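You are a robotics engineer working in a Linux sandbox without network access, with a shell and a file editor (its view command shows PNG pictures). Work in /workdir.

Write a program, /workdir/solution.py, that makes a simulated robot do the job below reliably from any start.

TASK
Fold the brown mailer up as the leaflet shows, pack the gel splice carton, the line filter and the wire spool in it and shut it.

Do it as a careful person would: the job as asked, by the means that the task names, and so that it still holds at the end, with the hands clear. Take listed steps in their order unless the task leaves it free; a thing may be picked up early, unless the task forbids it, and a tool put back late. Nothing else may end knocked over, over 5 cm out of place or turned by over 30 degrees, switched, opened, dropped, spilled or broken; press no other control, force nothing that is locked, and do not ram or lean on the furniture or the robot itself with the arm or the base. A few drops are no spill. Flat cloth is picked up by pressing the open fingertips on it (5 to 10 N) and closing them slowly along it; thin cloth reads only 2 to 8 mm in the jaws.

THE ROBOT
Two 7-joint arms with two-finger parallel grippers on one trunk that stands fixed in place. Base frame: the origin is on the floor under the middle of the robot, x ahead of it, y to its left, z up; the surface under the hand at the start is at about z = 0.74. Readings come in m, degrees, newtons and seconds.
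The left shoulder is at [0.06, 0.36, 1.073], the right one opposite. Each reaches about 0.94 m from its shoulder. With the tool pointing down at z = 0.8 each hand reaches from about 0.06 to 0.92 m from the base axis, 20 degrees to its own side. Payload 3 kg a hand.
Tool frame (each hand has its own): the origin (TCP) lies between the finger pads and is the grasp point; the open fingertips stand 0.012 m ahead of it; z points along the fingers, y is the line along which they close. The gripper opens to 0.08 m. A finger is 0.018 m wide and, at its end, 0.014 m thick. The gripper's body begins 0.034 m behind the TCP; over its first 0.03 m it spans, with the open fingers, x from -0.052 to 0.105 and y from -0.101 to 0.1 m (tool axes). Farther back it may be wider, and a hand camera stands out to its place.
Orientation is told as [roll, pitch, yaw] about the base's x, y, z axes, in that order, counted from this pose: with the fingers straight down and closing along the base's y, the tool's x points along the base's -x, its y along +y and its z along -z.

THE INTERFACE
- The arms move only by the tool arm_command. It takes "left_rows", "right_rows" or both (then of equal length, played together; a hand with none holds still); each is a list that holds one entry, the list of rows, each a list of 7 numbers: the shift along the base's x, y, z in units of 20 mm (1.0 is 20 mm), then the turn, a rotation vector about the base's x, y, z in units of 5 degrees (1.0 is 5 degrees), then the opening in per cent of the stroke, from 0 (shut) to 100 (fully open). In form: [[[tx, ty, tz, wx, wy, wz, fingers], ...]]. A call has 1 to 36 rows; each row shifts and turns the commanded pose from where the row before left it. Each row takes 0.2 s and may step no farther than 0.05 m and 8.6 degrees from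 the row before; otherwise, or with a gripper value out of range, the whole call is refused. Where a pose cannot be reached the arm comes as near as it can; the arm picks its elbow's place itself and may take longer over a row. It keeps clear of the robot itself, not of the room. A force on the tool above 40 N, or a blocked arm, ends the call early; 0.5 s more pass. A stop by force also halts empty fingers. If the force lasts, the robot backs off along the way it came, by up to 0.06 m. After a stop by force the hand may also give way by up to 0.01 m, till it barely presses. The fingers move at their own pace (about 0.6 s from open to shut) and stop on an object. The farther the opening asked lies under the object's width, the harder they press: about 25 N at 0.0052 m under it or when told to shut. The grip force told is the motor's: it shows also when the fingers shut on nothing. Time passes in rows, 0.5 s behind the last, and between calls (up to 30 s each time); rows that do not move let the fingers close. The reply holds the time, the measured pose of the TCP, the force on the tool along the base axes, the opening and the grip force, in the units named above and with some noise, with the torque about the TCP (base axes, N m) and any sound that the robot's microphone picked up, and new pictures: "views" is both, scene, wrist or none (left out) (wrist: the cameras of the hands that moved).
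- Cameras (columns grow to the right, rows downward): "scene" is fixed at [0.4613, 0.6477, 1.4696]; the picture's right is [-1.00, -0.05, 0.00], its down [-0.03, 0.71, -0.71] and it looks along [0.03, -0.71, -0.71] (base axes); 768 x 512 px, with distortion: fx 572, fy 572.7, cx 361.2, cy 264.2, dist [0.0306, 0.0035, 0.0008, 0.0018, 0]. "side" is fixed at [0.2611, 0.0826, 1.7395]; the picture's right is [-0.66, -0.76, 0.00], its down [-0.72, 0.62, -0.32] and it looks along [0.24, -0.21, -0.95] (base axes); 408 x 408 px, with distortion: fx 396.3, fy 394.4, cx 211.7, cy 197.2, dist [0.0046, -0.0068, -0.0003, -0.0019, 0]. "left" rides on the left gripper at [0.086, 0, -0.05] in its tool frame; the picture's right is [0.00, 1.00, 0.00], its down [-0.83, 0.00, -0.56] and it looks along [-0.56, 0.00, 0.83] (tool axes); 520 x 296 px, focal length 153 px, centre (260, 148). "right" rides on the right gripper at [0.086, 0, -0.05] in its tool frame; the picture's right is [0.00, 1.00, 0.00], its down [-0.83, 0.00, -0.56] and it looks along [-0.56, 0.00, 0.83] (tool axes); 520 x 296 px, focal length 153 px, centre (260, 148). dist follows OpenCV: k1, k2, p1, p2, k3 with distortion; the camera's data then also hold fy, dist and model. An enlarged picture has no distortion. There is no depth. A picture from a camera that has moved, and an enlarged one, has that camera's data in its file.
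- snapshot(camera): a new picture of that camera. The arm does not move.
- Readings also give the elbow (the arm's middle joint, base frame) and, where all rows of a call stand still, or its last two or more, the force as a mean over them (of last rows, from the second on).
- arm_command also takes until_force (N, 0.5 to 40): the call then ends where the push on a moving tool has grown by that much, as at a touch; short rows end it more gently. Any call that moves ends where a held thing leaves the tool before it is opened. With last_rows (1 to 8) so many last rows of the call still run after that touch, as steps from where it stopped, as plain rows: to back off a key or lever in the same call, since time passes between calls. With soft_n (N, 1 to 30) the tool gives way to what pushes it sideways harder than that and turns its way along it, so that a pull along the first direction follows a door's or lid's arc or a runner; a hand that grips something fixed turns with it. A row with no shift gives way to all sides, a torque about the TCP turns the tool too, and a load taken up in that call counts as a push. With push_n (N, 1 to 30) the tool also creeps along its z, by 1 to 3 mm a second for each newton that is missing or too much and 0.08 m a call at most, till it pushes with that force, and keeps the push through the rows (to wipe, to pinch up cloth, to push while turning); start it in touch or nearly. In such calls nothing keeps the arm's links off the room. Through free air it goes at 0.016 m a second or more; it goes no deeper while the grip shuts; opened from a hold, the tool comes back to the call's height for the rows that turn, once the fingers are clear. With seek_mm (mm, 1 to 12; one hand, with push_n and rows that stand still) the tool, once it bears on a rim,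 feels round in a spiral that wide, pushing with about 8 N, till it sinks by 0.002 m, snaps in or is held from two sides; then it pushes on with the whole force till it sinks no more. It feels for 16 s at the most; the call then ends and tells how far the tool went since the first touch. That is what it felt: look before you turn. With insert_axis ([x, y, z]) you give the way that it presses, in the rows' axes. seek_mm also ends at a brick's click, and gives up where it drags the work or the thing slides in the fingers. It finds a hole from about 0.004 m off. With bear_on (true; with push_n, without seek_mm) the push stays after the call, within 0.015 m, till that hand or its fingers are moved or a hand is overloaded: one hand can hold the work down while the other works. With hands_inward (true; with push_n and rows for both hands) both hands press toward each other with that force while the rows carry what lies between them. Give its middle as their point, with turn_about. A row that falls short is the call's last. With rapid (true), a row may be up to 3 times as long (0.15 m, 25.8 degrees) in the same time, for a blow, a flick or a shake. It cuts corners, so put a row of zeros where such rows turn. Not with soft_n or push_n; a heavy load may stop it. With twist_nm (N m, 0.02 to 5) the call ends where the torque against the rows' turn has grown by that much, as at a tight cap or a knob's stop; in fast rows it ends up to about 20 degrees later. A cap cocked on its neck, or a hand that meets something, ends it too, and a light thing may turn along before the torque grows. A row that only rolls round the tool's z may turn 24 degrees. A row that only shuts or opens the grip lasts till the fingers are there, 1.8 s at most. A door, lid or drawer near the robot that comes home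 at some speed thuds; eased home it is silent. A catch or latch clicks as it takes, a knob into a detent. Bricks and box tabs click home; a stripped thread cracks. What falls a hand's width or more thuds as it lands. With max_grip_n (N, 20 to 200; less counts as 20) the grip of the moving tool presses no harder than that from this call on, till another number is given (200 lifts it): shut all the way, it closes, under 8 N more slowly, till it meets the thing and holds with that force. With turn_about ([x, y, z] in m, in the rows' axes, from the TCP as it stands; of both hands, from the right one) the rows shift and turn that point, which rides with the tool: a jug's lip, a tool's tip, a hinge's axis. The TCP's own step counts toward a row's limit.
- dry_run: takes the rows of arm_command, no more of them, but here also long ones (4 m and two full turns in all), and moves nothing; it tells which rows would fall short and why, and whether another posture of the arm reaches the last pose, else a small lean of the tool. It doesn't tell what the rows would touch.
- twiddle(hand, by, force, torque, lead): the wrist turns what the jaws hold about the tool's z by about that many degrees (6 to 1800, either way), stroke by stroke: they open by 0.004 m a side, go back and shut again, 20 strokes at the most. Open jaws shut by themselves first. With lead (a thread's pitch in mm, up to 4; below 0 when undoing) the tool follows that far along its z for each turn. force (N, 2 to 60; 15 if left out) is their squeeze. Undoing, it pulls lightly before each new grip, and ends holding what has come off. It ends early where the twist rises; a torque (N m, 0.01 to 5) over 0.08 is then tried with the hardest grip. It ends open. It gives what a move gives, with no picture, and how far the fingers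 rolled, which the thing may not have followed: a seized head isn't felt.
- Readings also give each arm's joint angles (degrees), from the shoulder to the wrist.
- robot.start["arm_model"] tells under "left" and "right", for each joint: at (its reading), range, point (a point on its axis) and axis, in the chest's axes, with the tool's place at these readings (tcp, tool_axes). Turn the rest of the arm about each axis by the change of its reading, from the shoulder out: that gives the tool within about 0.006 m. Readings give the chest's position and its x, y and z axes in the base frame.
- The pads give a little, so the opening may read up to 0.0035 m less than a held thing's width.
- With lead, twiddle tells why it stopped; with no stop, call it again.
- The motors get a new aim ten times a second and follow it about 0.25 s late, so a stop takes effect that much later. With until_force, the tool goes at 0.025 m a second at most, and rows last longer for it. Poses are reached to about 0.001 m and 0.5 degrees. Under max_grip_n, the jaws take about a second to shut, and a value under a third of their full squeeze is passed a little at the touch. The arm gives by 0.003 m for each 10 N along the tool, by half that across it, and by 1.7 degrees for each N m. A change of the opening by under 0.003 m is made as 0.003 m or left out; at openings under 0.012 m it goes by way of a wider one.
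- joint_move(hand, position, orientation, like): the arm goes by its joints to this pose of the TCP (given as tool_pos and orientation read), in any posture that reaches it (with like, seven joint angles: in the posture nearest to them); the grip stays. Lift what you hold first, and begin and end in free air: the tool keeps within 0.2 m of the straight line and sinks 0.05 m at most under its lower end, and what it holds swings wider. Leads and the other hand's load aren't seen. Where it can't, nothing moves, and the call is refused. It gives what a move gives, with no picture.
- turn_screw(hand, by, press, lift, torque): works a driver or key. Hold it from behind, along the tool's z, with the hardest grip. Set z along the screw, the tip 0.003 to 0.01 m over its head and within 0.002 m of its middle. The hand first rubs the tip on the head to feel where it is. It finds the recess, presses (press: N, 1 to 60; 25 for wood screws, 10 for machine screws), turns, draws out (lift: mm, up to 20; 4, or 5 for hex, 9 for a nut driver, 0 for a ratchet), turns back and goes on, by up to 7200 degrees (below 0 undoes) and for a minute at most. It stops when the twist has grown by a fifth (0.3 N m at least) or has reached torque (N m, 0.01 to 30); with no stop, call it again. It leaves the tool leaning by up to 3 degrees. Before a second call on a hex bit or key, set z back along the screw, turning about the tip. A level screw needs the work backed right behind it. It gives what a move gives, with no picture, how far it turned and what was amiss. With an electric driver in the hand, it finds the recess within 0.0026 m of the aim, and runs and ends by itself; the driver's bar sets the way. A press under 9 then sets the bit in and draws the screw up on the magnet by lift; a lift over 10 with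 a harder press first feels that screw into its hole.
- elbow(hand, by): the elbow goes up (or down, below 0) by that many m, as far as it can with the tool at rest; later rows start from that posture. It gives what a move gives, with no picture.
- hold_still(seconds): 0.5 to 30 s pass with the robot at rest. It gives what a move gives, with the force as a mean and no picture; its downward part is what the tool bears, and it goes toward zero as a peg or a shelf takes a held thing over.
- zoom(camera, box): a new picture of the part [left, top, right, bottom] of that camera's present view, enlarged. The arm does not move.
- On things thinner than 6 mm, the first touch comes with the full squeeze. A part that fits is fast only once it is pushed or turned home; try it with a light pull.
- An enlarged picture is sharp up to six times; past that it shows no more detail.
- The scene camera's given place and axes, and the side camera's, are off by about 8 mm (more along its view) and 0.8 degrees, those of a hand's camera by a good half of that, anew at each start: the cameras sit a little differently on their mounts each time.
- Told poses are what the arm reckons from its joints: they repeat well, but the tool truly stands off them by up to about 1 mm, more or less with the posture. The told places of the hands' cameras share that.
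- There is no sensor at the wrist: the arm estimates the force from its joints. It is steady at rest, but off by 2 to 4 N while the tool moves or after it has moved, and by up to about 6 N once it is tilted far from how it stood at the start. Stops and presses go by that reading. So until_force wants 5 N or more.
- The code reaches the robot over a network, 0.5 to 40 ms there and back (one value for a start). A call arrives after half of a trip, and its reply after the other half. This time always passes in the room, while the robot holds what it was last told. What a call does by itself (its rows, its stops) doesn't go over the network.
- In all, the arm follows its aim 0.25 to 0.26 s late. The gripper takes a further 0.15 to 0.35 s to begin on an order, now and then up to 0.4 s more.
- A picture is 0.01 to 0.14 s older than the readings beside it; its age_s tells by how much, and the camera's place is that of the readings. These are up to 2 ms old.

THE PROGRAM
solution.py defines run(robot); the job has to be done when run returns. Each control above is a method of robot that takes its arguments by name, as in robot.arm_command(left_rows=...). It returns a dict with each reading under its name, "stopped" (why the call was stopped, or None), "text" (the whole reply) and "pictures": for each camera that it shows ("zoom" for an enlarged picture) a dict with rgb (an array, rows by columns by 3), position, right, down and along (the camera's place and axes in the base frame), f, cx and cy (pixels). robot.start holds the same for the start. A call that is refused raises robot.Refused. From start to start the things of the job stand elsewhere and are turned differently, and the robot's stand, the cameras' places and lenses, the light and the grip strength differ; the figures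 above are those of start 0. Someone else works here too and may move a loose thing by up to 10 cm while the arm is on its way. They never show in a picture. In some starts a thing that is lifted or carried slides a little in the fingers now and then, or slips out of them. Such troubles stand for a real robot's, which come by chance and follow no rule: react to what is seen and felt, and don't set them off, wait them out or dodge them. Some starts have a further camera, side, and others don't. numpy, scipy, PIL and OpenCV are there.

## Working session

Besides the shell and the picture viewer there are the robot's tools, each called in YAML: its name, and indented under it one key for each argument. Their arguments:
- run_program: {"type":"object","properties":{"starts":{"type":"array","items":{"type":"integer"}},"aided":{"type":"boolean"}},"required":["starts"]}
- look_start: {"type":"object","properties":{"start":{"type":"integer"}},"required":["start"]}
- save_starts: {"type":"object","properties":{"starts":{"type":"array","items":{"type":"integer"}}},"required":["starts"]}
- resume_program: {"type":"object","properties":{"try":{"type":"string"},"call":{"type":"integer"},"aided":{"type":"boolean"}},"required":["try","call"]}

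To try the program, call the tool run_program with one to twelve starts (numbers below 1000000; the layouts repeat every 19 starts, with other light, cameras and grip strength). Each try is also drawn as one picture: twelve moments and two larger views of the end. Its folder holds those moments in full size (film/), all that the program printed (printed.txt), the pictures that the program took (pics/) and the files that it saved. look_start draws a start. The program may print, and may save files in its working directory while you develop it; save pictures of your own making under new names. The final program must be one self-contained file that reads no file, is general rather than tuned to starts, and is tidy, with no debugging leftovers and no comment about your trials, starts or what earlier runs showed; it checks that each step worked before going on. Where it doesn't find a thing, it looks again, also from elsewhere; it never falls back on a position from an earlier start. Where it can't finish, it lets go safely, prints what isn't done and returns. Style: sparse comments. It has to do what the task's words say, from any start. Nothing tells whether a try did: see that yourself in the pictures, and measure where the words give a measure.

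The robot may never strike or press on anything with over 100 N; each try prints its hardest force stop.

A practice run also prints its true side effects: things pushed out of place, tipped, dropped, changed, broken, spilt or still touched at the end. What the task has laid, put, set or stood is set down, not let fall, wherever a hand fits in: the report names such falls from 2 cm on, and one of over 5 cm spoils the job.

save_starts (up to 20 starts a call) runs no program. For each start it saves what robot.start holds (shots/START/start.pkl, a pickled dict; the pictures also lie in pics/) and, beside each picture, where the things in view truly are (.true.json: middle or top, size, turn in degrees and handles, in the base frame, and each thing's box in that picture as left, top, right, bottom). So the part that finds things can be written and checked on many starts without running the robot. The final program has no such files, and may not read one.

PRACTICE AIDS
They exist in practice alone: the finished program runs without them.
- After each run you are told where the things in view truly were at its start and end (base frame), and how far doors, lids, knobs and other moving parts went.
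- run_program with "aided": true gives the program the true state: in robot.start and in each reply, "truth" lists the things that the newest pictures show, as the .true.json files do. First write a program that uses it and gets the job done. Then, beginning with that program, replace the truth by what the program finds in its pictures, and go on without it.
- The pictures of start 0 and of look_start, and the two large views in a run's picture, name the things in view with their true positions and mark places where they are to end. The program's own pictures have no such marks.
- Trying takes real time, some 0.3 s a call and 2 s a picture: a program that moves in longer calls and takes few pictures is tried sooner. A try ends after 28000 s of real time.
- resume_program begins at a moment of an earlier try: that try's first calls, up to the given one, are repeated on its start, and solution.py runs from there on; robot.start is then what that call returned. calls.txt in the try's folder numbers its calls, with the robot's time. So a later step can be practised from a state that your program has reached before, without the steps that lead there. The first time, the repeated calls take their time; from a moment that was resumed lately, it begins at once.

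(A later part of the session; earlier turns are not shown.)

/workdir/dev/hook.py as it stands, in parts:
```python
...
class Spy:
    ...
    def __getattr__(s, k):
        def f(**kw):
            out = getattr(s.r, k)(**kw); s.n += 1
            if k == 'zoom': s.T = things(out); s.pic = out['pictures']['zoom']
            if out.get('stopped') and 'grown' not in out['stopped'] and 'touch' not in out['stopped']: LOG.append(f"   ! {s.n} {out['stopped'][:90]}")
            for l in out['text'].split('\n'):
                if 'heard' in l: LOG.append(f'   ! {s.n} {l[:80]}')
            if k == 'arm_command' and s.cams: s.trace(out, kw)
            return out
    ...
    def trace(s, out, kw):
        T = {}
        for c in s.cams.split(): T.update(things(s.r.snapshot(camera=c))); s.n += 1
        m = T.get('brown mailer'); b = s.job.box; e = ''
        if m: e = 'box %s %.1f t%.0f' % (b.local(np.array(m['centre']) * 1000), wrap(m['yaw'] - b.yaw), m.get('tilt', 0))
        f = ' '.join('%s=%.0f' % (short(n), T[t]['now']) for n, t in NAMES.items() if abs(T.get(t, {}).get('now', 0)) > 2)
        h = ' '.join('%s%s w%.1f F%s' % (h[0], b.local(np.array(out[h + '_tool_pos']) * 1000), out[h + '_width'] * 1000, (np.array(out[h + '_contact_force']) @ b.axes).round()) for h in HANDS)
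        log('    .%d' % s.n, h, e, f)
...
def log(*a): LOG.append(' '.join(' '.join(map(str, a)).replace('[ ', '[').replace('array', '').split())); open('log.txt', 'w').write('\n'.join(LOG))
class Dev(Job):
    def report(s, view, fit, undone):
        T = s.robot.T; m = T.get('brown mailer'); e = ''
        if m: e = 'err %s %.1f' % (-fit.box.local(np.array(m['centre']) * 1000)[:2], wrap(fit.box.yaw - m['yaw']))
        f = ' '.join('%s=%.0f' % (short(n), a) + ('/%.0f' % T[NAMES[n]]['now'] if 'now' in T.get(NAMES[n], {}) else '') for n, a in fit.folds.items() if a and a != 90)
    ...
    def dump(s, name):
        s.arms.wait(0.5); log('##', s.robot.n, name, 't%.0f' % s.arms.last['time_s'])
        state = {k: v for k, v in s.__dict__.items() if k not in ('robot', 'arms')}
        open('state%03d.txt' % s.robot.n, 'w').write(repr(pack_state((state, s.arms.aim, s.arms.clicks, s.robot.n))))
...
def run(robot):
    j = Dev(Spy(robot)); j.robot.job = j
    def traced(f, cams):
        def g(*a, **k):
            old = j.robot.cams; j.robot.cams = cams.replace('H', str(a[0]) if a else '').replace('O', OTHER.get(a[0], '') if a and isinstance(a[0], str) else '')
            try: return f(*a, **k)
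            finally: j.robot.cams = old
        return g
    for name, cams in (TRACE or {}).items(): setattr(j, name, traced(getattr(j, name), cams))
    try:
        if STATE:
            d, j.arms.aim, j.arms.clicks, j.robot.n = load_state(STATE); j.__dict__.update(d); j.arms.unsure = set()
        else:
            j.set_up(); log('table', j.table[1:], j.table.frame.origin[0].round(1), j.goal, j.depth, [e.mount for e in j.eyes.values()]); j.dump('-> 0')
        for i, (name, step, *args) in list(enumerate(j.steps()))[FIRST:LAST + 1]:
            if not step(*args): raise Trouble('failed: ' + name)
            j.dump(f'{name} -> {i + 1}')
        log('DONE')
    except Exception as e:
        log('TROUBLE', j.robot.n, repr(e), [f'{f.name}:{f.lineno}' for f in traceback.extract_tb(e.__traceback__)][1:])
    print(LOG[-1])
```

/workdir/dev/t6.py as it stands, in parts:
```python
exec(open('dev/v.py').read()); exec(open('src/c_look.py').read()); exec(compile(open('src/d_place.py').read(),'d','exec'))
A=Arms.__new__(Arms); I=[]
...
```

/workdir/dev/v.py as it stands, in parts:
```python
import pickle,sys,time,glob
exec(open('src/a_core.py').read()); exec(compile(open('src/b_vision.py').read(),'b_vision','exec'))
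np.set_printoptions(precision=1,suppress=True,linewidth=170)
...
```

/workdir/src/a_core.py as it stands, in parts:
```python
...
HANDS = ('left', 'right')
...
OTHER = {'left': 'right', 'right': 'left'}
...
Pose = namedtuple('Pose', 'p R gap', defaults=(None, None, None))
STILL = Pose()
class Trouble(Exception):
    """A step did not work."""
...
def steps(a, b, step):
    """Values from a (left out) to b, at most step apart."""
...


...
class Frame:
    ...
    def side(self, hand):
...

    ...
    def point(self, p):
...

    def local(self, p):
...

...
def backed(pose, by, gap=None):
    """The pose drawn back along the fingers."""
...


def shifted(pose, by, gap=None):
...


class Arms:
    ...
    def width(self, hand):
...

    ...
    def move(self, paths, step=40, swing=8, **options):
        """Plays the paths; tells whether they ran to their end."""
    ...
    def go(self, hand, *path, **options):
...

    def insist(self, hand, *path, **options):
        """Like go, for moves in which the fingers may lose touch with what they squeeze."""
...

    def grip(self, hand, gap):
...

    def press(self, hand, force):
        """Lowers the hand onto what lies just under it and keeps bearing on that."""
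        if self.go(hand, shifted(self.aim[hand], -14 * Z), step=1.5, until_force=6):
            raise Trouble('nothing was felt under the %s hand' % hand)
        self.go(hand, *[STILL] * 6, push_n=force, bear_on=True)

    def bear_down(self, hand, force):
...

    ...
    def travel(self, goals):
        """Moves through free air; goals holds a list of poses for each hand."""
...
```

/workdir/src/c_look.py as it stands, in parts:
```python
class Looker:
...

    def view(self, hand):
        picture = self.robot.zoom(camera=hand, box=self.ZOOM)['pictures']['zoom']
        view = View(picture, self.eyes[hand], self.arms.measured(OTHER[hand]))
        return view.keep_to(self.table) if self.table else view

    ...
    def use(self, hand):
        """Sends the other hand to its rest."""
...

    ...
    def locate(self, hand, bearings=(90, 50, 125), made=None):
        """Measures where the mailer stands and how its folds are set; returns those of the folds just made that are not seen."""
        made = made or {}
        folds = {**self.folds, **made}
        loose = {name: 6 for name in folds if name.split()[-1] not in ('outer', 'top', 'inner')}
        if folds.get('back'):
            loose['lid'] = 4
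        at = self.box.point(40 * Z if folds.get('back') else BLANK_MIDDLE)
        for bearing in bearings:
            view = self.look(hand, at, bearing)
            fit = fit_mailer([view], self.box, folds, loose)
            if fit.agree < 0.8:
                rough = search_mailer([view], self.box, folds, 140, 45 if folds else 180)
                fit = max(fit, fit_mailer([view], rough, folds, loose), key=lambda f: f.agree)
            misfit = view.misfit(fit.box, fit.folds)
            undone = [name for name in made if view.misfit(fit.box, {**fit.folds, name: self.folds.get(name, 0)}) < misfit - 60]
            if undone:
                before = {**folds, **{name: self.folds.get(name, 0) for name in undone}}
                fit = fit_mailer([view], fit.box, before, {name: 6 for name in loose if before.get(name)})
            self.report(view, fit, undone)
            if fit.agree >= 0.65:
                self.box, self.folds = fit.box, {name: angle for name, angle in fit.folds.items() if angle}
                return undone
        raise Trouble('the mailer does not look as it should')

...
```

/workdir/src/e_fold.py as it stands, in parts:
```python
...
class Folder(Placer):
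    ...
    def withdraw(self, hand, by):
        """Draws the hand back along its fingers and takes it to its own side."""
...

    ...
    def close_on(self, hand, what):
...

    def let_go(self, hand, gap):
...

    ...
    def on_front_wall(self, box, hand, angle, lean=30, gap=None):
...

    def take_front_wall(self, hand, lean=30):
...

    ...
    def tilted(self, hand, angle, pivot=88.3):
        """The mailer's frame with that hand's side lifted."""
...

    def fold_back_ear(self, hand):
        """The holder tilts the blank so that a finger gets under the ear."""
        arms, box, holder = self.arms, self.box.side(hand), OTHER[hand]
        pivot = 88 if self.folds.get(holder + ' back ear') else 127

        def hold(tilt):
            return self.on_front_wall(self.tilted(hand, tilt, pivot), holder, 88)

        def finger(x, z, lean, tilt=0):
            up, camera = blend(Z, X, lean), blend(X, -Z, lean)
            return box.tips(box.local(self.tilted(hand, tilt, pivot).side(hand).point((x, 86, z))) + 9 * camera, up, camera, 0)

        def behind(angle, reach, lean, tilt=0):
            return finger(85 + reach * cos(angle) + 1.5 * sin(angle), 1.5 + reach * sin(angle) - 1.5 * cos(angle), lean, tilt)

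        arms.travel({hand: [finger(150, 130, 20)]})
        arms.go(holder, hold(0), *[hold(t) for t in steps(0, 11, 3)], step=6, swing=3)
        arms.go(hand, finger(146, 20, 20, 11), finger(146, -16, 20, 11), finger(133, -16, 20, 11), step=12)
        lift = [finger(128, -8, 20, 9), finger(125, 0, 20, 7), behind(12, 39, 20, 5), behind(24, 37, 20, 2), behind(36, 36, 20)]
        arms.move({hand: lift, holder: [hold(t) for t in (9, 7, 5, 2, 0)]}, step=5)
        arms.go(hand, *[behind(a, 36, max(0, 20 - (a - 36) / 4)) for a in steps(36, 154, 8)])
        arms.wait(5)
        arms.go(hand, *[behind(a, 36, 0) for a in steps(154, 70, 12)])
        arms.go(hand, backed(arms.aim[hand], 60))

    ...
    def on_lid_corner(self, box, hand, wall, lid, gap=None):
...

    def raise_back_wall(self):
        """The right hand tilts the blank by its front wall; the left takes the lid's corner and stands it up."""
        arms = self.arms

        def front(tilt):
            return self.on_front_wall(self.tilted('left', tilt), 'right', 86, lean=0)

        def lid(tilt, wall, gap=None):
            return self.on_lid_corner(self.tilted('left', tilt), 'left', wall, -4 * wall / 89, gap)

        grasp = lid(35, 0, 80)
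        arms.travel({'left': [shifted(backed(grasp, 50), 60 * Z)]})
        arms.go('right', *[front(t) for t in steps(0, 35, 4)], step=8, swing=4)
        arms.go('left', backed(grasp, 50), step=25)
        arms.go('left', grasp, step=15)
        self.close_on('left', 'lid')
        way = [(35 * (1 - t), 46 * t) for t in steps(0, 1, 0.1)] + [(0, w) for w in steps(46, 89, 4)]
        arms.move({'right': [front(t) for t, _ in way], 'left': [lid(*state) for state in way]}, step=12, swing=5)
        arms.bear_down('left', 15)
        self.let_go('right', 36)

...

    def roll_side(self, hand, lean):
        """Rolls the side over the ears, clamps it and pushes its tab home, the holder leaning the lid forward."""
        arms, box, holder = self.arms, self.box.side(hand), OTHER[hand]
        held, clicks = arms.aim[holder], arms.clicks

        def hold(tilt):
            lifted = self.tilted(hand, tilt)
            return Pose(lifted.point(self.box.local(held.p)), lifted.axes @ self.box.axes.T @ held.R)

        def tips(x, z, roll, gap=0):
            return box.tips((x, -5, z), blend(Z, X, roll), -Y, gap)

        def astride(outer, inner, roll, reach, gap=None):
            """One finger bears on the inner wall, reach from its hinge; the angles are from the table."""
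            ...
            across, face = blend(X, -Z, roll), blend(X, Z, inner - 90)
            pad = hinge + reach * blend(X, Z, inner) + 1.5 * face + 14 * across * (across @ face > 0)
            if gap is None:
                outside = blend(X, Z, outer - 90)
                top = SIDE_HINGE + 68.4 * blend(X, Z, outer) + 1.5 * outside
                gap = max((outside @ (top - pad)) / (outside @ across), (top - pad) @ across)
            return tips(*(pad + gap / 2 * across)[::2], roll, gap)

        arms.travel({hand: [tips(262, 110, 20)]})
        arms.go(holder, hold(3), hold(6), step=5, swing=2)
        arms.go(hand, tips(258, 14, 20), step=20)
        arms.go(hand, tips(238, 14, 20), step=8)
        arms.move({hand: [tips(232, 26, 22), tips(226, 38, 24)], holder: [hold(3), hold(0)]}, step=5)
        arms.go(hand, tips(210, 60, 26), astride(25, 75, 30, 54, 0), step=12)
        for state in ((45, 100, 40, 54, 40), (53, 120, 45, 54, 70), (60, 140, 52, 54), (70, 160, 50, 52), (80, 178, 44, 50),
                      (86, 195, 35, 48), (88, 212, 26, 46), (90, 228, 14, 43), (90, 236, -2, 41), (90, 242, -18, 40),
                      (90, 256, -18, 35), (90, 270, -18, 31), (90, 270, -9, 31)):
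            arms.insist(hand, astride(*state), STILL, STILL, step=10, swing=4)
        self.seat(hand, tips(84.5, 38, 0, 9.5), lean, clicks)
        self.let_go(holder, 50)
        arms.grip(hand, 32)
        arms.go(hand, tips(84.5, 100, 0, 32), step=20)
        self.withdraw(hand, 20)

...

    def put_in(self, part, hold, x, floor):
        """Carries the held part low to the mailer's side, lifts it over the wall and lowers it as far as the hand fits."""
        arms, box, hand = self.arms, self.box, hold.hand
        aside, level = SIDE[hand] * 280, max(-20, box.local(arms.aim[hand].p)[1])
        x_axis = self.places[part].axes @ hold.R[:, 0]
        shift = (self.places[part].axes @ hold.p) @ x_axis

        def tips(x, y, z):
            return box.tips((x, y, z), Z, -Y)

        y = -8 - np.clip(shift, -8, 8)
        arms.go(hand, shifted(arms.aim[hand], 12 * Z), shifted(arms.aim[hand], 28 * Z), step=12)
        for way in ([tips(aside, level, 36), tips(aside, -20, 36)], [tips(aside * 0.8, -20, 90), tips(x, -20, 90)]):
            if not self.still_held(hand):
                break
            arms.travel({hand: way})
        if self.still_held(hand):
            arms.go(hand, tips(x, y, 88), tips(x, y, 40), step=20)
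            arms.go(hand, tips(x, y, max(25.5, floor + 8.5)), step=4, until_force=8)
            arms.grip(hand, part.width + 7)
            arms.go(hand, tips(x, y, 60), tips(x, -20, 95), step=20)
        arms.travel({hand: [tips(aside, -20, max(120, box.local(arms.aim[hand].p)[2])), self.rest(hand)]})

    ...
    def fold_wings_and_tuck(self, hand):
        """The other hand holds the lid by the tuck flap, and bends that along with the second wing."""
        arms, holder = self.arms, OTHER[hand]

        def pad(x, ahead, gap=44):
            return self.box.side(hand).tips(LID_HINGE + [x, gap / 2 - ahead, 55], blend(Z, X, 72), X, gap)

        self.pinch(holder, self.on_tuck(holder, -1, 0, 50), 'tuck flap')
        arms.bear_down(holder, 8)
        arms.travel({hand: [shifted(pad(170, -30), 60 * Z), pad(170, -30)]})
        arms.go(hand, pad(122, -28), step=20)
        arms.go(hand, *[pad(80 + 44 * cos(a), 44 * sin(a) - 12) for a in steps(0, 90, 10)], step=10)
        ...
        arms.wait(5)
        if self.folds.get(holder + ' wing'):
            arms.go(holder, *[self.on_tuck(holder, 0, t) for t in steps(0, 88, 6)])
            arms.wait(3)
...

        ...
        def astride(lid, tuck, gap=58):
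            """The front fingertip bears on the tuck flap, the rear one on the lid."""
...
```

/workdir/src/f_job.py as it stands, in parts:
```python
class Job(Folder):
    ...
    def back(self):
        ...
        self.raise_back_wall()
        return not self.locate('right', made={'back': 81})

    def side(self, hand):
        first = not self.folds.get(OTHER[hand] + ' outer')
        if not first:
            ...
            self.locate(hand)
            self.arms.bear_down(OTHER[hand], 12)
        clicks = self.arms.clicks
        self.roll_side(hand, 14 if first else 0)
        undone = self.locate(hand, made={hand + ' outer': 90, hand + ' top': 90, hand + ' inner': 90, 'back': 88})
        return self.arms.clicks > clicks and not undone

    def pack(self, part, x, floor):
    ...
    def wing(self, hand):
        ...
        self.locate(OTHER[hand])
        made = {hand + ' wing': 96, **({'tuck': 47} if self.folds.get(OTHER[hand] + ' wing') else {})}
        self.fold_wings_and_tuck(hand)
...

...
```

View /workdir/out/s.png

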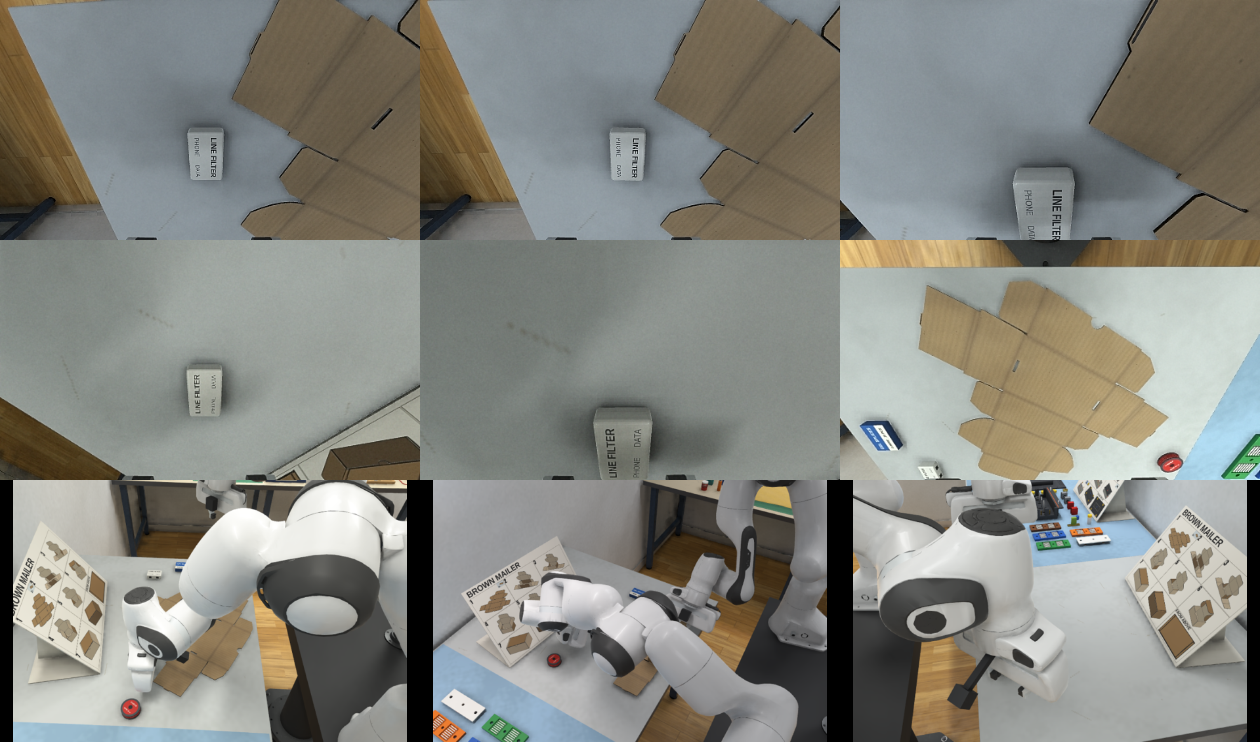

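```bash
cd /workdir; tail -4 runs/055_start0/calls.txt; grep table runs/055_start0/log.txt | cut -c1-60; tail -7 runs/055_start8/calls.txt; python3 - <<'E'
import cv2,glob,numpy as np
a=cv2.imread('runs/055_start0/film.png'); b=cv2.imread('runs/055_start8/film.png')
f=sorted(glob.glob('runs/055_start0/film/*.png'))[-1]; g=sorted(glob.glob('runs/055_start8/film/*.png'))[-1]
cv2.imwrite('out/s.png',np.vstack([np.hstack([cv2.imread(f),a[600:,640:]]),np.hstack([cv2.imread(g),b[600:,640:]])]))
E
```

```text
57 69.3 s zoom
58 72.1 s arm_command
59 73.0 s arm_command
60 74.6 s arm_command
table (-332, 404) 286.0 (1+103j) 153.97489765014956 [([2.3, 
119 229.8 s arm_command
120 229.8 s zoom
121 233.0 s arm_command
122 235.5 s arm_command
123 236.6 s arm_command
124 237.9 s arm_command
125 239.7 s arm_command
```

View /workdir/out/s.png

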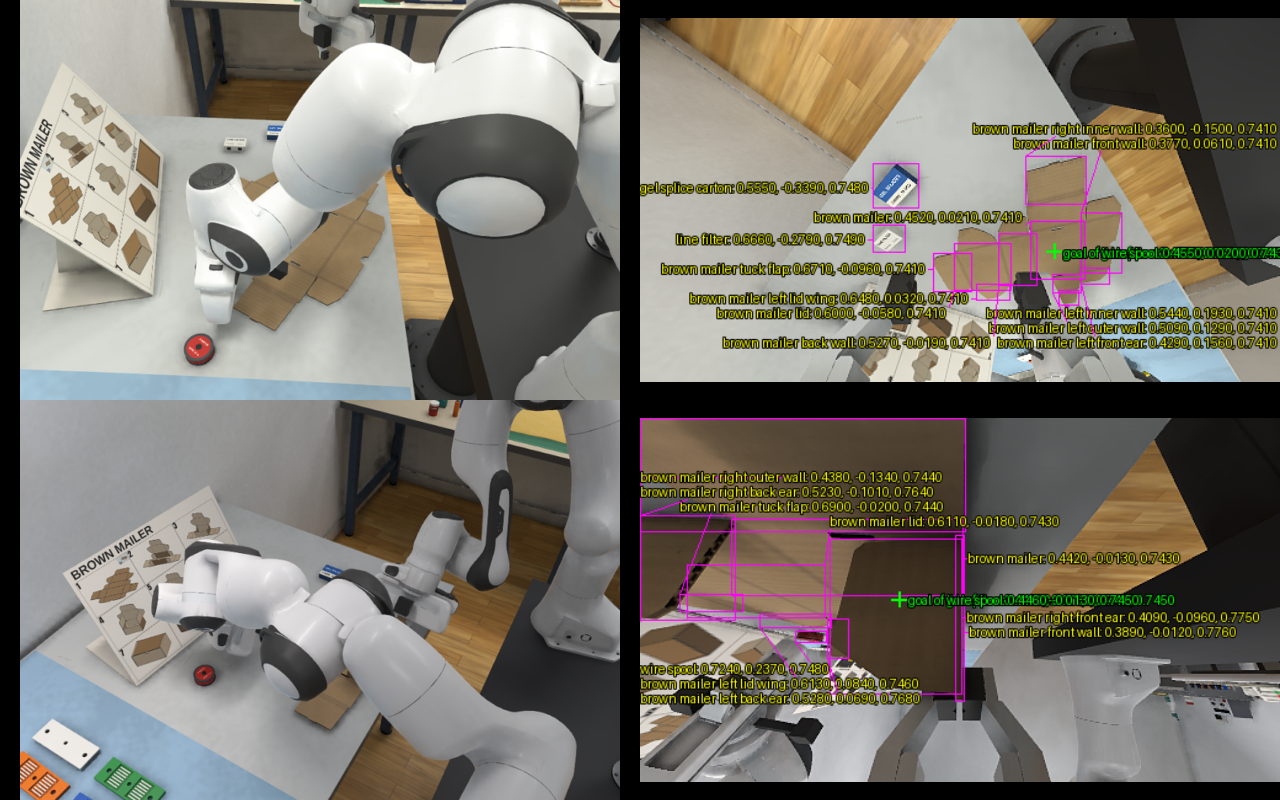

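```bash
cd /workdir; python3 - <<'E'
s=open('dev/hook.py').read()
s=s.replace("        for i, (name, step, *args) in list","        if 'exp' in globals(): exp(j, j.arms)\n        for i, (name, step, *args) in list")
s=s.replace("""h = ' '.join('%s%s w%.1f F%s' % (h[0], b.local(np.array(out[h + '_tool_pos']) * 1000), out[h + '_width'] * 1000, (np.array(out[h + '_contact_force']) @ b.axes).round()) for h in HANDS)""",
"""h = ' '.join('%s%s w%.1f/%.0f F%s' % (h[0], b.local(np.array(out[h + '_tool_pos']) * 1000).round().astype(int), out[h + '_width'] * 1000, out[h + '_grasp_force'], (np.array(out[h + '_contact_force']) @ b.axes).round().astype(int)) for h in HANDS)""")
s=s.replace("if abs(T.get(t, {}).get('now', 0)) > 2)","if abs(T.get(t, {}).get('now', 0)) > 2 and not ('wing' in n and T[t]['now'] < 12) and not (('ear' in n or 'outer' in n) and abs(T[t]['now'] - 91) < 4))")
s=s.replace("(b.local(np.array(m['centre']) * 1000), wrap","(b.local(np.array(m['centre']) * 1000).round().astype(int), wrap")
s=s.replace("{out['stopped'][:90]}","{out['stopped'][11:64]}")
open('dev/hook.py','w').write(s)
m=open('dev/mk').read()
m=m.replace('dev/hook.py;','dev/hook.py ${EXP:+dev/exp.py};')
open('dev/mk','w').write(m)
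E
cat > dev/exp.py <<'E'
def exp(j, a):
    j.use('right'); j.take_front_wall('right', lean=0)
    log('grip', a.last['right_grasp_force'], a.width('right'))
    j.locate('left')
    a.go('right', Pose(gap=0), STILL, STILL, max_grip_n=70); log('grip70', a.last['right_grasp_force'], a.width('right'))
    def front(tilt): return j.on_front_wall(j.tilted('left', tilt), 'right', 86, lean=0)
    def lid(tilt, wall, gap=None): return j.on_lid_corner(j.tilted('left', tilt), 'left', wall, -4 * wall / 89, gap)
    grasp = lid(35, 0, 80)
    a.travel({'left': [shifted(backed(grasp, 50), 60 * Z)]})
    j.robot.cams = 'left'
    a.go('right', *[front(t) for t in steps(0, 18, 4)], step=8, swing=4)
    a.go('right', *[front(t) for t in steps(18, 35, 4)], step=8, swing=4)
    j.robot.cams = None
    a.go('left', backed(grasp, 50), step=25); a.go('left', grasp, step=15); j.close_on('left', 'lid')
    way = [(35 * (1 - t), 46 * t) for t in steps(0, 1, 0.1)] + [(0, w) for w in steps(46, 89, 4)]
    j.robot.cams = 'right'
    a.move({'right': [front(t) for t, _ in way], 'left': [lid(*state) for state in way]}, step=12, swing=5)
    j.dump('up')
    try: a.go('left', *[STILL] * 10, push_n=26, bear_on=True, insert_axis=[0, 0, -1]); log(a.last['text'][:300])
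    except j.robot.Refused as e: log(e); a.bear_down('left', 28)
    j.let_go('right', 36)
    j.robot.cams = None
    j.locate('right', made={'back': 86})
E
EXP=1 dev/mk 1 0 55 114 8
```

```text
  File "solution.py", line 1429
    STATE=('T', 'tuple', [('D', [(('V', 'eyes'), ('D', [(('V', 'left'), ('O', 'Eye', ('D', [(('V', 'mount'), ('A', [-0.24101704455644082, -1.3848994991306882, -5.34799798961154, -0.4610035359736613, -0.8716513926168932, 0.18141007567682507])), (('V', 'table'), ('A', [0.0, -0.013158321380615234, 4.976717948913574]))]))), (('V', 'right'), ('O', 'Eye', ('D', [(('V', 'mount'), ('A', [0.05088376240757951, -1.8448275629630646, 6.1666415022255485, -0.16090512327576015, 0.0770107395894097, -0.20549021698337935])), (('V', 'table'), ('A', [0.026145458221435547, 0.008712410926818848, 5.051986217498779]))])))])), (('V', 'table'), ('T', 'Table', [('O', 'Frame', ('D', [(('V', 'origin'), ('A', [336.038756474664, -0.019594064214657127, 740.0])), (('V', 'axes'), ('A', [[0.0006276330842783518, 0.9999998030383364, 0.0], [-0.9999998030383364, 0.0006276330842783515, 0.0], [0.0, 0.0, 1.0]]))])), ('V', -380), ('V', 356)])), (('V', 'box'), ('O', 'Frame', ('D', [(('V', 'origin'), ('A', [440.0805811364461, 22.6849
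                                                                                                                                                                                                                                                                                                                                                                                                                                                                                                                                                                                                                                                                                                                                                                                                                                                                                                                                                                                                                                           ^
SyntaxError: invalid syntax
```

resume_program:
  try: "055_start8"
  call: 114
  aided: true

```text
start 8: the program crashed; ended at 220 s after 0 calls; force stops 0; side effects: none; picture: runs/056_start8/film.png
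truly, at the start (base frame, m): brown mailer middle [0.446, 0.049, 0.741], turned -92.0 degrees; gel splice carton middle [0.581, -0.149, 0.748], turned -104.0 degrees; brown mailer inside top [0.45, 0.049, 0.743], turned -92.0 degrees; line filter middle [0.361, -0.244, 0.749], turned 73.0 degrees; wire spool middle [0.724, 0.237, 0.748], turned -102.0 degrees; brown mailer left inner wall middle [0.453, 0.244, 0.741], turned to -0.0 degrees (shut 90.0, open 0.0); brown mailer left wall top middle [0.451, 0.208, 0.741], turned to -0.0 degrees (shut 90.0, open 0.0); brown mailer left outer wall middle [0.45, 0.171, 0.741], turned to -0.0 degrees (shut 90.0, open 0.0); brown mailer left back ear middle [0.533, 0.154, 0.741], turned to 0.0 degrees (shut 90.0, open 0.0); brown mailer left front ear middle [0.366, 0.159, 0.741], turned to -0.0 degrees (shut 90.0, open 0.0); brown mailer right inner wall middle [0.44, -0.146, 0.741], turned to -0.0 degrees (shut 90.0, open 0.0); brown mailer left lid wing middle [0.617, 0.145, 0.741], turned to 0.0 degrees (shut 90.0, open 0.0); brown mailer right wall top middle [0.441, -0.11, 0.741], turned to -0.0 degrees (shut 90.0, open 0.0); brown mailer back wall middle [0.531, 0.046, 0.741], turned to -0.0 degrees (shut 90.0, open 0.0); brown mailer front wall middle [0.362, 0.052, 0.741], turned to 0.0 degrees (shut 90.0, open 0.0); brown mailer right back ear middle [0.526, -0.061, 0.741], turned to 0.0 degrees (shut 90.0, open 0.0)
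truly, at the end (base frame, m): brown mailer middle [0.44, 0.022, 0.742], turned -90.0 degrees; gel splice carton middle [0.635, -0.22, 0.748], turned -180.0 degrees; brown mailer inside top [0.444, 0.022, 0.743], turned -90.0 degrees; line filter middle [0.361, -0.244, 0.749], turned 73.0 degrees; wire spool middle [0.724, 0.237, 0.748], turned -102.0 degrees; brown mailer left front ear middle [0.406, 0.105, 0.776], turned to 92.7 degrees (shut 90.0, open 0.0); brown mailer left back ear middle [0.523, 0.107, 0.764], turned to 90.1 degrees (shut 90.0, open 0.0); brown mailer left outer wall middle [0.439, 0.144, 0.742], turned to 0.4 degrees (shut 90.0, open 0.0); brown mailer right inner wall middle [0.441, -0.173, 0.743], turned to 0.1 degrees (shut 90.0, open 0.0); brown mailer front wall middle [0.384, 0.022, 0.774], turned to 82.6 degrees (shut 90.0, open 0.0); brown mailer left wall top middle [0.439, 0.181, 0.742], turned to 1.1 degrees (shut 90.0, open 0.0); brown mailer left inner wall middle [0.439, 0.217, 0.744], turned to 1.1 degrees (shut 90.0, open 0.0); brown mailer back wall middle [0.525, 0.022, 0.741], turned to 0.1 degrees (shut 90.0, open 0.0); brown mailer right wall top middle [0.44, -0.137, 0.742], turned to 0.3 degrees (shut 90.0, open 0.0); brown mailer left lid wing middle [0.607, 0.124, 0.742], turned to 1.2 degrees (shut 90.0, open 0.0); brown mailer right front ear middle [0.407, -0.062, 0.776], turned to 94.2 degrees (shut 90.0, open 0.0)
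truly, parts that move: brown mailer left inner wall turns from 90 (shut) to 0 (open) degrees: -0 at the start, -0 to 1.2 on the way, 1.1 at the end; brown mailer left wall top turns from 90 (shut) to 0 (open) degrees: -0 at the start, -0 to 3.2 on the way, 1.1 at the end; brown mailer left outer wall turns from 90 (shut) to 0 (open) degrees: -0 at the start, -0 to 5.3 on the way, 0.4 at the end; brown mailer left back ear turns from 90 (shut) to 0 (open) degrees: 0 at the start, 0 to 154.9 on the way, 90.1 at the end; brown mailer left front ear turns from 90 (shut) to 0 (open) degrees: -0 at the start, -17.6 to 159.1 on the way, 92.7 at the end; brown mailer right inner wall turns from 90 (shut) to 0 (open) degrees: -0 at the start, -0 to 0.1 on the way, 0.1 at the end; brown mailer left lid wing turns from 90 (shut) to 0 (open) degrees: 0 at the start, 0 to 1.3 on the way, 1.2 at the end; brown mailer right wall top turns from 90 (shut) to 0 (open) degrees: -0 at the start, -0 to 0.3 on the way, 0.3 at the end
Traceback (most recent call last):
  File "solution.py", line 1429
    STATE=('T', 'tuple', [('D', [(('V', 'eyes'), ('D', [(('V', 'left'), ('O', 'Eye', ('D', [(('V', 'mount'), ('A', [-0.24101704455644082, -1.3848994991306882, -5.34799798961154, -0.4610035359736613, -0.8716513926168932, 0.18141007567682507])), (('V', 'table'), ('A', [0.0, -0.013158321380615234, 4.976717948913574]))]))), (('V', 'right'), ('O', 'Eye', ('D', [(('V', 'mount'), ('A', [0.05088376240757951, -1.8448275629630646, 6.1666415022255485, -0.16090512327576015, 0.0770107395894097, -0.20549021698337935])), (('V', 'table'), ('A', [0.026145458221435547, 0.008712410926818848, 5.051986217498779]))])))])), (('V', 'table'), ('T', 'Table', [('O', 'Frame', ('D', [(('V', 'origin'), ('A', [336.038756474664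, -0.019594064214657127, 740.0])), (('V', 'axes'), ('A', [[0.0006276330842783518, 0.9999998030383364, 0.0], [-0.9999998030383364, 0.0006276330842783515, 0.0], [0.0, 0.0, 1.0]]))])), ('V', -380), ('V', 356)])), (('V', 'box'), ('O', 'Frame', ('D', [(('V', 'origin'), ('A', [440.0805811364461, 22.6849
                                                                                                                                                                                                                                                                                                                                                                                                                                                                                                                                                                                                                                                                                                                                                                                                                                                                                                                                                                                                                                           ^
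SyntaxError: invalid syntax
```

```bash
cd /workdir; dev/lg
```

```text
runs/056_start8
cat: runs/056_start8/log.txt: No such file or directory
```

```bash
cd /workdir; wc runs/055_start8/state114.txt; python3 -c "
s=open('runs/055_start8/state114.txt').read()
try: eval(s); print('ok')
except SyntaxError as e: print(e.offset, s[e.offset-60:e.offset+60])"; sed -n 1429p solution.py | wc -c; sed -n 1429p solution.py | tail -c 120; ls -d runs/055_*8
```

```text
   0  285 3033 runs/055_start8/state114.txt
2402 ('V', 0.9200000166893005)]))])))])), (('V', 'seat'), ('V', <function run.<locals>.traced.<locals>.g at 0x7f3134752340>))
3040
36099, 0.0], [-0.7075504455236099, 0.7066628383036291, 0.0], [0.0, 0.0, -1.0]]), ('V', 36)]))]), ('V', 0), ('V', 114)])
runs/055_start8
```

```bash
cd /workdir; sed -i "s/if k not in ('robot', 'arms')}/if k not in ('robot', 'arms') and not callable(v)}/" dev/hook.py; sed -i -E "s/, \(\('V', 'seat'\), \('V', <function [^ ]* at 0x[0-9a-f]*>\)\)//" runs/055_*/state*.txt; sed -i 's/python3 -m py_compile solution.py/python3 -m py_compile solution.py 2>\&1 | cut -c1-200/' dev/mk; EXP=1 dev/mk 1 0 55 114 8
```

```text
(no output)
```

resume_program:
  try: "055_start8"
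  call: 114
  aided: true

```text
start 8: the program ran to its end; ended at 259 s after 28 calls; force stops 0; side effects: mailer lid is still touched; mailer flap is still touched; picture: runs/057_start8/film.png
truly, at the start (base frame, m): brown mailer middle [0.446, 0.049, 0.741], turned -92.0 degrees; gel splice carton middle [0.581, -0.149, 0.748], turned -104.0 degrees; brown mailer inside top [0.45, 0.049, 0.743], turned -92.0 degrees; line filter middle [0.361, -0.244, 0.749], turned 73.0 degrees; wire spool middle [0.724, 0.237, 0.748], turned -102.0 degrees; brown mailer left inner wall middle [0.453, 0.244, 0.741], turned to -0.0 degrees (shut 90.0, open 0.0); brown mailer left wall top middle [0.451, 0.208, 0.741], turned to -0.0 degrees (shut 90.0, open 0.0); brown mailer left outer wall middle [0.45, 0.171, 0.741], turned to -0.0 degrees (shut 90.0, open 0.0); brown mailer left back ear middle [0.533, 0.154, 0.741], turned to 0.0 degrees (shut 90.0, open 0.0); brown mailer left front ear middle [0.366, 0.159, 0.741], turned to -0.0 degrees (shut 90.0, open 0.0); brown mailer right inner wall middle [0.44, -0.146, 0.741], turned to -0.0 degrees (shut 90.0, open 0.0); brown mailer left lid wing middle [0.617, 0.145, 0.741], turned to 0.0 degrees (shut 90.0, open 0.0); brown mailer right wall top middle [0.441, -0.11, 0.741], turned to -0.0 degrees (shut 90.0, open 0.0); brown mailer back wall middle [0.531, 0.046, 0.741], turned to -0.0 degrees (shut 90.0, open 0.0); brown mailer front wall middle [0.362, 0.052, 0.741], turned to 0.0 degrees (shut 90.0, open 0.0); brown mailer right back ear middle [0.526, -0.061, 0.741], turned to 0.0 degrees (shut 90.0, open 0.0)
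truly, at the end (base frame, m): brown mailer middle [0.433, 0.024, 0.742], turned -90.0 degrees; gel splice carton middle [0.635, -0.22, 0.748], turned -180.0 degrees; brown mailer inside top [0.437, 0.024, 0.743], turned -90.0 degrees; line filter middle [0.361, -0.244, 0.749], turned 73.0 degrees; wire spool middle [0.724, 0.237, 0.748], turned -102.0 degrees; brown mailer left lid wing middle [0.501, 0.126, 0.856], turned to 1.2 degrees (shut 90.0, open 0.0); brown mailer tuck flap middle [0.506, 0.025, 0.936], turned to -0.0 degrees (shut 90.0, open 0.0); brown mailer lid middle [0.502, 0.024, 0.857], turned to 9.0 degrees (shut 90.0, open 0.0); brown mailer left back ear middle [0.469, 0.109, 0.778], turned to 90.1 degrees (shut 90.0, open 0.0); brown mailer back wall middle [0.492, 0.024, 0.775], turned to 77.7 degrees (shut 90.0, open 0.0); brown mailer left front ear middle [0.401, 0.108, 0.775], turned to 92.7 degrees (shut 90.0, open 0.0); brown mailer right lid wing middle [0.498, -0.077, 0.857], turned to 8.7 degrees (shut 90.0, open 0.0); brown mailer left outer wall middle [0.433, 0.146, 0.742], turned to 0.8 degrees (shut 90.0, open 0.0); brown mailer front wall middle [0.379, 0.024, 0.775], turned to 85.1 degrees (shut 90.0, open 0.0); brown mailer left wall top middle [0.433, 0.183, 0.742], turned to 1.1 degrees (shut 90.0, open 0.0); brown mailer right back ear middle [0.469, -0.061, 0.778], turned to 88.5 degrees (shut 90.0, open 0.0)
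truly, parts that move: brown mailer left inner wall turns from 90 (shut) to 0 (open) degrees: -0 at the start, -0 to 1.1 on the way, 1.1 at the end; brown mailer left wall top turns from 90 (shut) to 0 (open) degrees: -0 at the start, -0 to 1.1 on the way, 1.1 at the end; brown mailer left outer wall turns from 90 (shut) to 0 (open) degrees: -0 at the start, -0 to 0.8 on the way, 0.8 at the end; brown mailer left back ear turns from 90 (shut) to 0 (open) degrees: 0 at the start, 0 to 90.1 on the way, 90.1 at the end; brown mailer left front ear turns from 90 (shut) to 0 (open) degrees: -0 at the start, -0 to 92.7 on the way, 92.7 at the end; brown mailer right inner wall turns from 90 (shut) to 0 (open) degrees: -0 at the start, -0 to 0.6 on the way, 0.6 at the end; brown mailer left lid wing turns from 90 (shut) to 0 (open) degrees: 0 at the start, 0 to 1.2 on the way, 1.2 at the end; brown mailer right wall top turns from 90 (shut) to 0 (open) degrees: -0 at the start, -0 to 0.8 on the way, 0.6 at the end
DONE
```

```bash
cd /workdir; dev/lg
```

```text
runs/057_start8
grip 30.1 2.7
120 seen [-22.3 104.1] -0.0 a0.96 m1724 err [-0.3 0.1] 0.0 front=83/83 RBE=91/89 RFE=93/94 LBE=92/90 LFE=92/93
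grip70 30.0 2.7
.124 l[-73 236 176] w80.0/0 F[0 -1 1] r[72 -56 68] w2.7/30 F[-1 2 0] box [6 0 31] 1.0 t18 front=88 RO=18
.126 l[-73 236 176] w80.0/0 F[0 -2 0] r[92 -56 71] w2.7/30 F[-3 2 0] box [20 0 57] 1.0 t35 front=91 RO=34
.131 l[-69 62 158] w2.7/30 F[2 4 6] r[51 -58 60] w2.7/30 F[-1 -3 0] box [-1 -4 2] 1.0 t0 front=87 back=81 lid=5 RO=15
## 132 up t249
.134 l[-69 64 158] w2.7/30 F[3 5 26] r[51 -58 60] w2.7/30 F[-1 -3 0] box [-1 -4 2] 1.0 t0 front=87 back=78 lid=9 RO=15
time_s: 251.5 left_tool_pos: [0.5037, 0.0916, 0.8978] left_orientation: [-6.9, -55.2, -84.1] left_contact_force: [5.5, -2.9, 25.8] left_mean force: [5.14, -2.8, 24.26] left_still pressing with: 26 left_ft_torque: [0.22, -0.05, 0.23] left_width: 0.0027 left_grasp_force: 29.8 left_joint angles: [-12.9
.136 l[-69 64 158] w2.7/30 F[3 5 26] r[52 -57 60] w35.9/0 F[-1 1 0] box [-2 -6 2] -0.0 t0 front=85 back=78 lid=9 RO=15
.138 l[-69 64 158] w2.7/29 F[3 5 26] r[51 -59 109] w35.9/0 F[0 1 -1] box [-2 -6 2] -0.0 t0 front=85 back=78 lid=9 RO=15
.140 l[-69 63 158] w2.7/30 F[3 5 26] r[311 -21 240] w35.9/0 F[-1 1 0] box [-2 -7 2] -0.0 t0 front=85 back=78 lid=9
142 seen [-27.6 96.3] -0.2 a0.69 m780 err [-3.6 -0.7] -0.2 front=86/85 RBE=90/88 RFE=93 LBE=93/90 LFE=93/93 back=78/78 lid=8/9
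DONE
```

```bash
cd /workdir; python3 - <<'E'
s=open('src/a_core.py').read()
s=s.replace("""        self.go(hand, *[STILL] * 6, push_n=force, bear_on=True)
""","""        self.lean_on(hand, force)

    def lean_on(self, hand, force, rows=8, gap=None):
        \"\"\"Pushes straight down, and goes on doing so till the hand is moved.\"\"\"
        self.insist(hand, *[Pose(gap=gap)] * rows, push_n=force, bear_on=True, insert_axis=[0, 0, -1])
""")
open('src/a_core.py','w').write(s)
s=open('src/e_fold.py').read()
s=s.replace("""[(0, w) for w in steps(46, 89, 4)]""","""[(0, w) for w in steps(46, 99, 4)]""")
s=s.replace("""'left', wall, -4 * wall / 89, gap)""","""'left', wall, -max(4 * wall / 89, wall - 87), gap)""")
s=s.replace("""        arms.bear_down('left', 15)
        self.let_go('right', 36)""","""        arms.lean_on('left', 26)
        self.let_go('right', 36)""")
a=s.index("    def roll_side("); b=s.index("        def tips(x, z, roll")
s=s[:a]+'''    def roll_side(self, hand):
        """Rolls the side over the ears while the other hand holds the lid's corner."""
        arms, box, holder = self.arms, self.box.side(hand), OTHER[hand]
        held, clicks = arms.aim[holder], arms.clicks

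        def hold(tilt):
            lifted = self.tilted(hand, tilt)
            return Pose(lifted.point(self.box.local(held.p)), lifted.axes @ self.box.axes.T @ held.R)

'''+s[b:]
a=s.index("        arms.travel({hand: [tips(262, 110, 20)]})"); b=s.index("        for state in ((45, 100")
s=s[:a]+'''        arms.travel({hand: [tips(262, 110, 20)]})
        if self.folds.get(hand + ' outer', 0) > 9:
            arms.go(hand, tips(258, 10, 20), step=20)
            arms.go(hand, tips(232, 10, 20), tips(228, 24, 22), tips(222, 40, 24), step=6)
        else:
            arms.go(holder, hold(3), hold(6), step=5, swing=2)
            arms.go(hand, tips(258, 14, 20), step=20)
            arms.go(hand, tips(238, 14, 20), step=8)
            arms.move({hand: [tips(232, 26, 22), tips(226, 38, 24)], holder: [hold(3), hold(0)]}, step=5)
            arms.lean_on(holder, 18)
        arms.go(hand, tips(210, 60, 26), astride(25, 75, 30, 54, 0), step=12)
'''+s[b:]
a=s.index("        self.seat(hand, tips(84.5"); b=s.index("    def put_in(")
s=s[:a]+'''        self.seat(hand, tips(84.5, 38, 0, 9.5), clicks)
        self.let_go(holder, 50)
        arms.grip(hand, 32)
        arms.go(hand, tips(84.5, 100, 0, 32), step=20)
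        self.withdraw(hand, 20)

    def seat(self, hand, clamp, clicks):
        """Squeezes the rolled side and presses its top down with the gripper's body till the tab clicks."""
        arms, holder = self.arms, OTHER[hand]
        for attempt in range(4):
            arms.insist(hand, clamp, *[STILL] * 5, step=10)
            if attempt:
                arms.go(holder, shifted(arms.aim[holder], -5 * self.box.axes[:, 1]), step=2)
                arms.lean_on(holder, 22)
            arms.grip(hand, 13)
            arms.lean_on(hand, 28, 10)
            arms.lean_on(hand, 28, 10, gap=9.5)
            if arms.clicks > clicks:
                return
            arms.grip(hand, 14)
            arms.insist(hand, clamp._replace(gap=14), step=5)
        raise Trouble('the %s tab does not click' % hand)

'''+s[b:]
s=s.replace("self.folds.get(holder + ' wing')","self.done(holder + ' wing')").replace("self.folds.get(holder + ' back ear')","self.done(holder + ' back ear')")
open('src/e_fold.py','w').write(s)
s=open('src/c_look.py').read()
s=s.replace("""    def view(self, hand):""","""    def done(self, fold):
        return self.folds.get(fold, 0) > 60

    def view(self, hand):""")
s=s.replace("loose = {name: 6 for name in folds if name.split()[-1] not in ('outer', 'top', 'inner')}","loose = {name: 6 for name, angle in folds.items() if angle != 90}")
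open('src/c_look.py','w').write(s)
s=open('src/f_job.py').read()
s=s.replace("""        return not self.locate('right', made={'back': 81})""","""        self.folds.update({'right outer': 14, 'right wing': 8})
        return not self.locate('right', made={'back': 87})""")
s=s.replace("first = not self.folds.get(OTHER[hand] + ' outer')","first = not self.done(OTHER[hand] + ' outer')")
s=s.replace("""            self.arms.bear_down(OTHER[hand], 12)
        clicks = self.arms.clicks
        self.roll_side(hand, 14 if first else 0)
        undone = self.locate(hand, made={hand + ' outer': 90, hand + ' top': 90, hand + ' inner': 90, 'back': 88})
        return self.arms.clicks > clicks and not undone
""","""            self.arms.bear_down(OTHER[hand], 6)
        self.roll_side(hand)
        self.folds.update({hand + ' front ear': 90, hand + ' back ear': 90})
        return not self.locate(hand, made={hand + ' outer': 90, hand + ' top': 90, hand + ' inner': 90})
""")
s=s.replace("self.folds.get(OTHER[hand] + ' wing')","self.done(OTHER[hand] + ' wing')")
open('src/f_job.py','w').write(s)
E
cat > dev/exp.py <<'E'
def exp(j, a):
    j.back(); j.robot.cams = 'right'; a.go('right', STILL); j.robot.cams = None
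    j.side('right'); j.side('left')
E
TRACE="{'seat':'H'}" EXP=1 dev/mk 1 0 55 114 8
```

```text
(no output)
```

resume_program:
  try: "055_start8"
  call: 114
  aided: true

```text
start 8: the program ran to its end; ended at 271 s after 27 calls; force stops 1, the hardest at 47 N; side effects: mailer lid is still touched; mailer flap is still touched; mailer right inner is still touched; picture: runs/058_start8/film.png
truly, at the start (base frame, m): brown mailer middle [0.446, 0.049, 0.741], turned -92.0 degrees; gel splice carton middle [0.581, -0.149, 0.748], turned -104.0 degrees; brown mailer inside top [0.45, 0.049, 0.743], turned -92.0 degrees; line filter middle [0.361, -0.244, 0.749], turned 73.0 degrees; wire spool middle [0.724, 0.237, 0.748], turned -102.0 degrees; brown mailer left inner wall middle [0.453, 0.244, 0.741], turned to -0.0 degrees (shut 90.0, open 0.0); brown mailer left wall top middle [0.451, 0.208, 0.741], turned to -0.0 degrees (shut 90.0, open 0.0); brown mailer left outer wall middle [0.45, 0.171, 0.741], turned to -0.0 degrees (shut 90.0, open 0.0); brown mailer left back ear middle [0.533, 0.154, 0.741], turned to 0.0 degrees (shut 90.0, open 0.0); brown mailer left front ear middle [0.366, 0.159, 0.741], turned to -0.0 degrees (shut 90.0, open 0.0); brown mailer right inner wall middle [0.44, -0.146, 0.741], turned to -0.0 degrees (shut 90.0, open 0.0); brown mailer left lid wing middle [0.617, 0.145, 0.741], turned to 0.0 degrees (shut 90.0, open 0.0); brown mailer right wall top middle [0.441, -0.11, 0.741], turned to -0.0 degrees (shut 90.0, open 0.0); brown mailer back wall middle [0.531, 0.046, 0.741], turned to -0.0 degrees (shut 90.0, open 0.0); brown mailer front wall middle [0.362, 0.052, 0.741], turned to 0.0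 degrees (shut 90.0, open 0.0); brown mailer right back ear middle [0.526, -0.061, 0.741], turned to 0.0 degrees (shut 90.0, open 0.0)
truly, at the end (base frame, m): brown mailer middle [0.428, 0.06, 0.748], turned -92.0 degrees; gel splice carton middle [0.635, -0.22, 0.748], turned -180.0 degrees; brown mailer inside top [0.432, 0.06, 0.749], turned -92.0 degrees; line filter middle [0.361, -0.244, 0.749], turned 73.0 degrees; wire spool middle [0.724, 0.237, 0.748], turned -102.0 degrees; brown mailer right inner wall middle [0.435, -0.073, 0.843], turned to 2.5 degrees (shut 90.0, open 0.0); brown mailer right wall top middle [0.431, -0.062, 0.809], turned to 8.7 degrees (shut 90.0, open 0.0); brown mailer left lid wing middle [0.494, 0.159, 0.859], turned to 1.2 degrees (shut 90.0, open 0.0); brown mailer lid middle [0.491, 0.057, 0.858], turned to 6.8 degrees (shut 90.0, open 0.0); brown mailer tuck flap middle [0.493, 0.057, 0.938], turned to 2.3 degrees (shut 90.0, open 0.0); brown mailer right outer wall middle [0.428, -0.044, 0.777], turned to 61.8 degrees (shut 90.0, open 0.0); brown mailer right lid wing middle [0.486, -0.044, 0.857], turned to 4.6 degrees (shut 90.0, open 0.0); brown mailer right back ear middle [0.459, -0.026, 0.777], turned to 88.5 degrees (shut 90.0, open 0.0); brown mailer right front ear middle [0.397, -0.023, 0.785], turned to 93.9 degrees (shut 90.0, open 0.0); brown mailer left back ear middle [0.464, 0.144, 0.778], turned to 90.1 degrees (shut 90.0, open 0.0); brown mailer back wall middle [0.484, 0.058, 0.776], turned to 87.6 degrees (shut 90.0, open 0.0)
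truly, parts that move: brown mailer left inner wall turns from 90 (shut) to 0 (open) degrees: -0 at the start, -0 to 1.1 on the way, 1.1 at the end; brown mailer left wall top turns from 90 (shut) to 0 (open) degrees: -0 at the start, -0 to 1.1 on the way, 1.1 at the end; brown mailer left outer wall turns from 90 (shut) to 0 (open) degrees: -0 at the start, -0 to 0.8 on the way, 0.8 at the end; brown mailer left back ear turns from 90 (shut) to 0 (open) degrees: 0 at the start, 0 to 90.1 on the way, 90.1 at the end; brown mailer left front ear turns from 90 (shut) to 0 (open) degrees: -0 at the start, -0 to 92.7 on the way, 92.7 at the end; brown mailer right inner wall turns from 90 (shut) to 0 (open) degrees: -0 at the start, -0 to 12.1 on the way, 2.5 at the end; brown mailer left lid wing turns from 90 (shut) to 0 (open) degrees: 0 at the start, 0 to 1.2 on the way, 1.2 at the end; brown mailer right wall top turns from 90 (shut) to 0 (open) degrees: -0 at the start, -0 to 18.4 on the way, 8.7 at the end
TROUBLE 141 Trouble('a hand ran into something: stopped in row 5 (right hand): the force on the tool passed its limit at 47 N (t') ['exp:1425', 'side:1310', 'roll_side:1162', 'insist:178', '<genexpr>:178', 'go:174', 'move:169']
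```

```bash
cd /workdir; dev/lg
```

```text
runs/058_start8
120 seen [-22.3 104.1] -0.0 a0.96 m1724 err [-0.3 0.1] 0.0 front=83/83 RBE=91/89 RFE=93/94 LBE=92/90 LFE=92/93
132 seen [-26.4 97.9] 0.3 a0.95 m0 err [-2.5 -0. ] 0.3 front=85/85 RBE=91/88 RFE=94 LBE=92/90 LFE=92/93 RO=16 RW=9/9 back=90/90 lid=-2/-2
.134 l[-65 54 160] w2.7/30 F[2 2 25] r[105 5 300] w35.9/0 F[0 2 -1] box [2 0 2] -0.3 t0 front=85 back=90 lid=-2
   ! 141 row 5 (right hand): the force on the tool passed its 
TROUBLE 141 Trouble('a hand ran into something: stopped in row 5 (right hand): the force on the tool passed its limit at 47 N (t') ['exp:1425', 'side:1310', 'roll_side:1162', 'insist:178', '<genexpr>:178', 'go:174', 'move:169']
```

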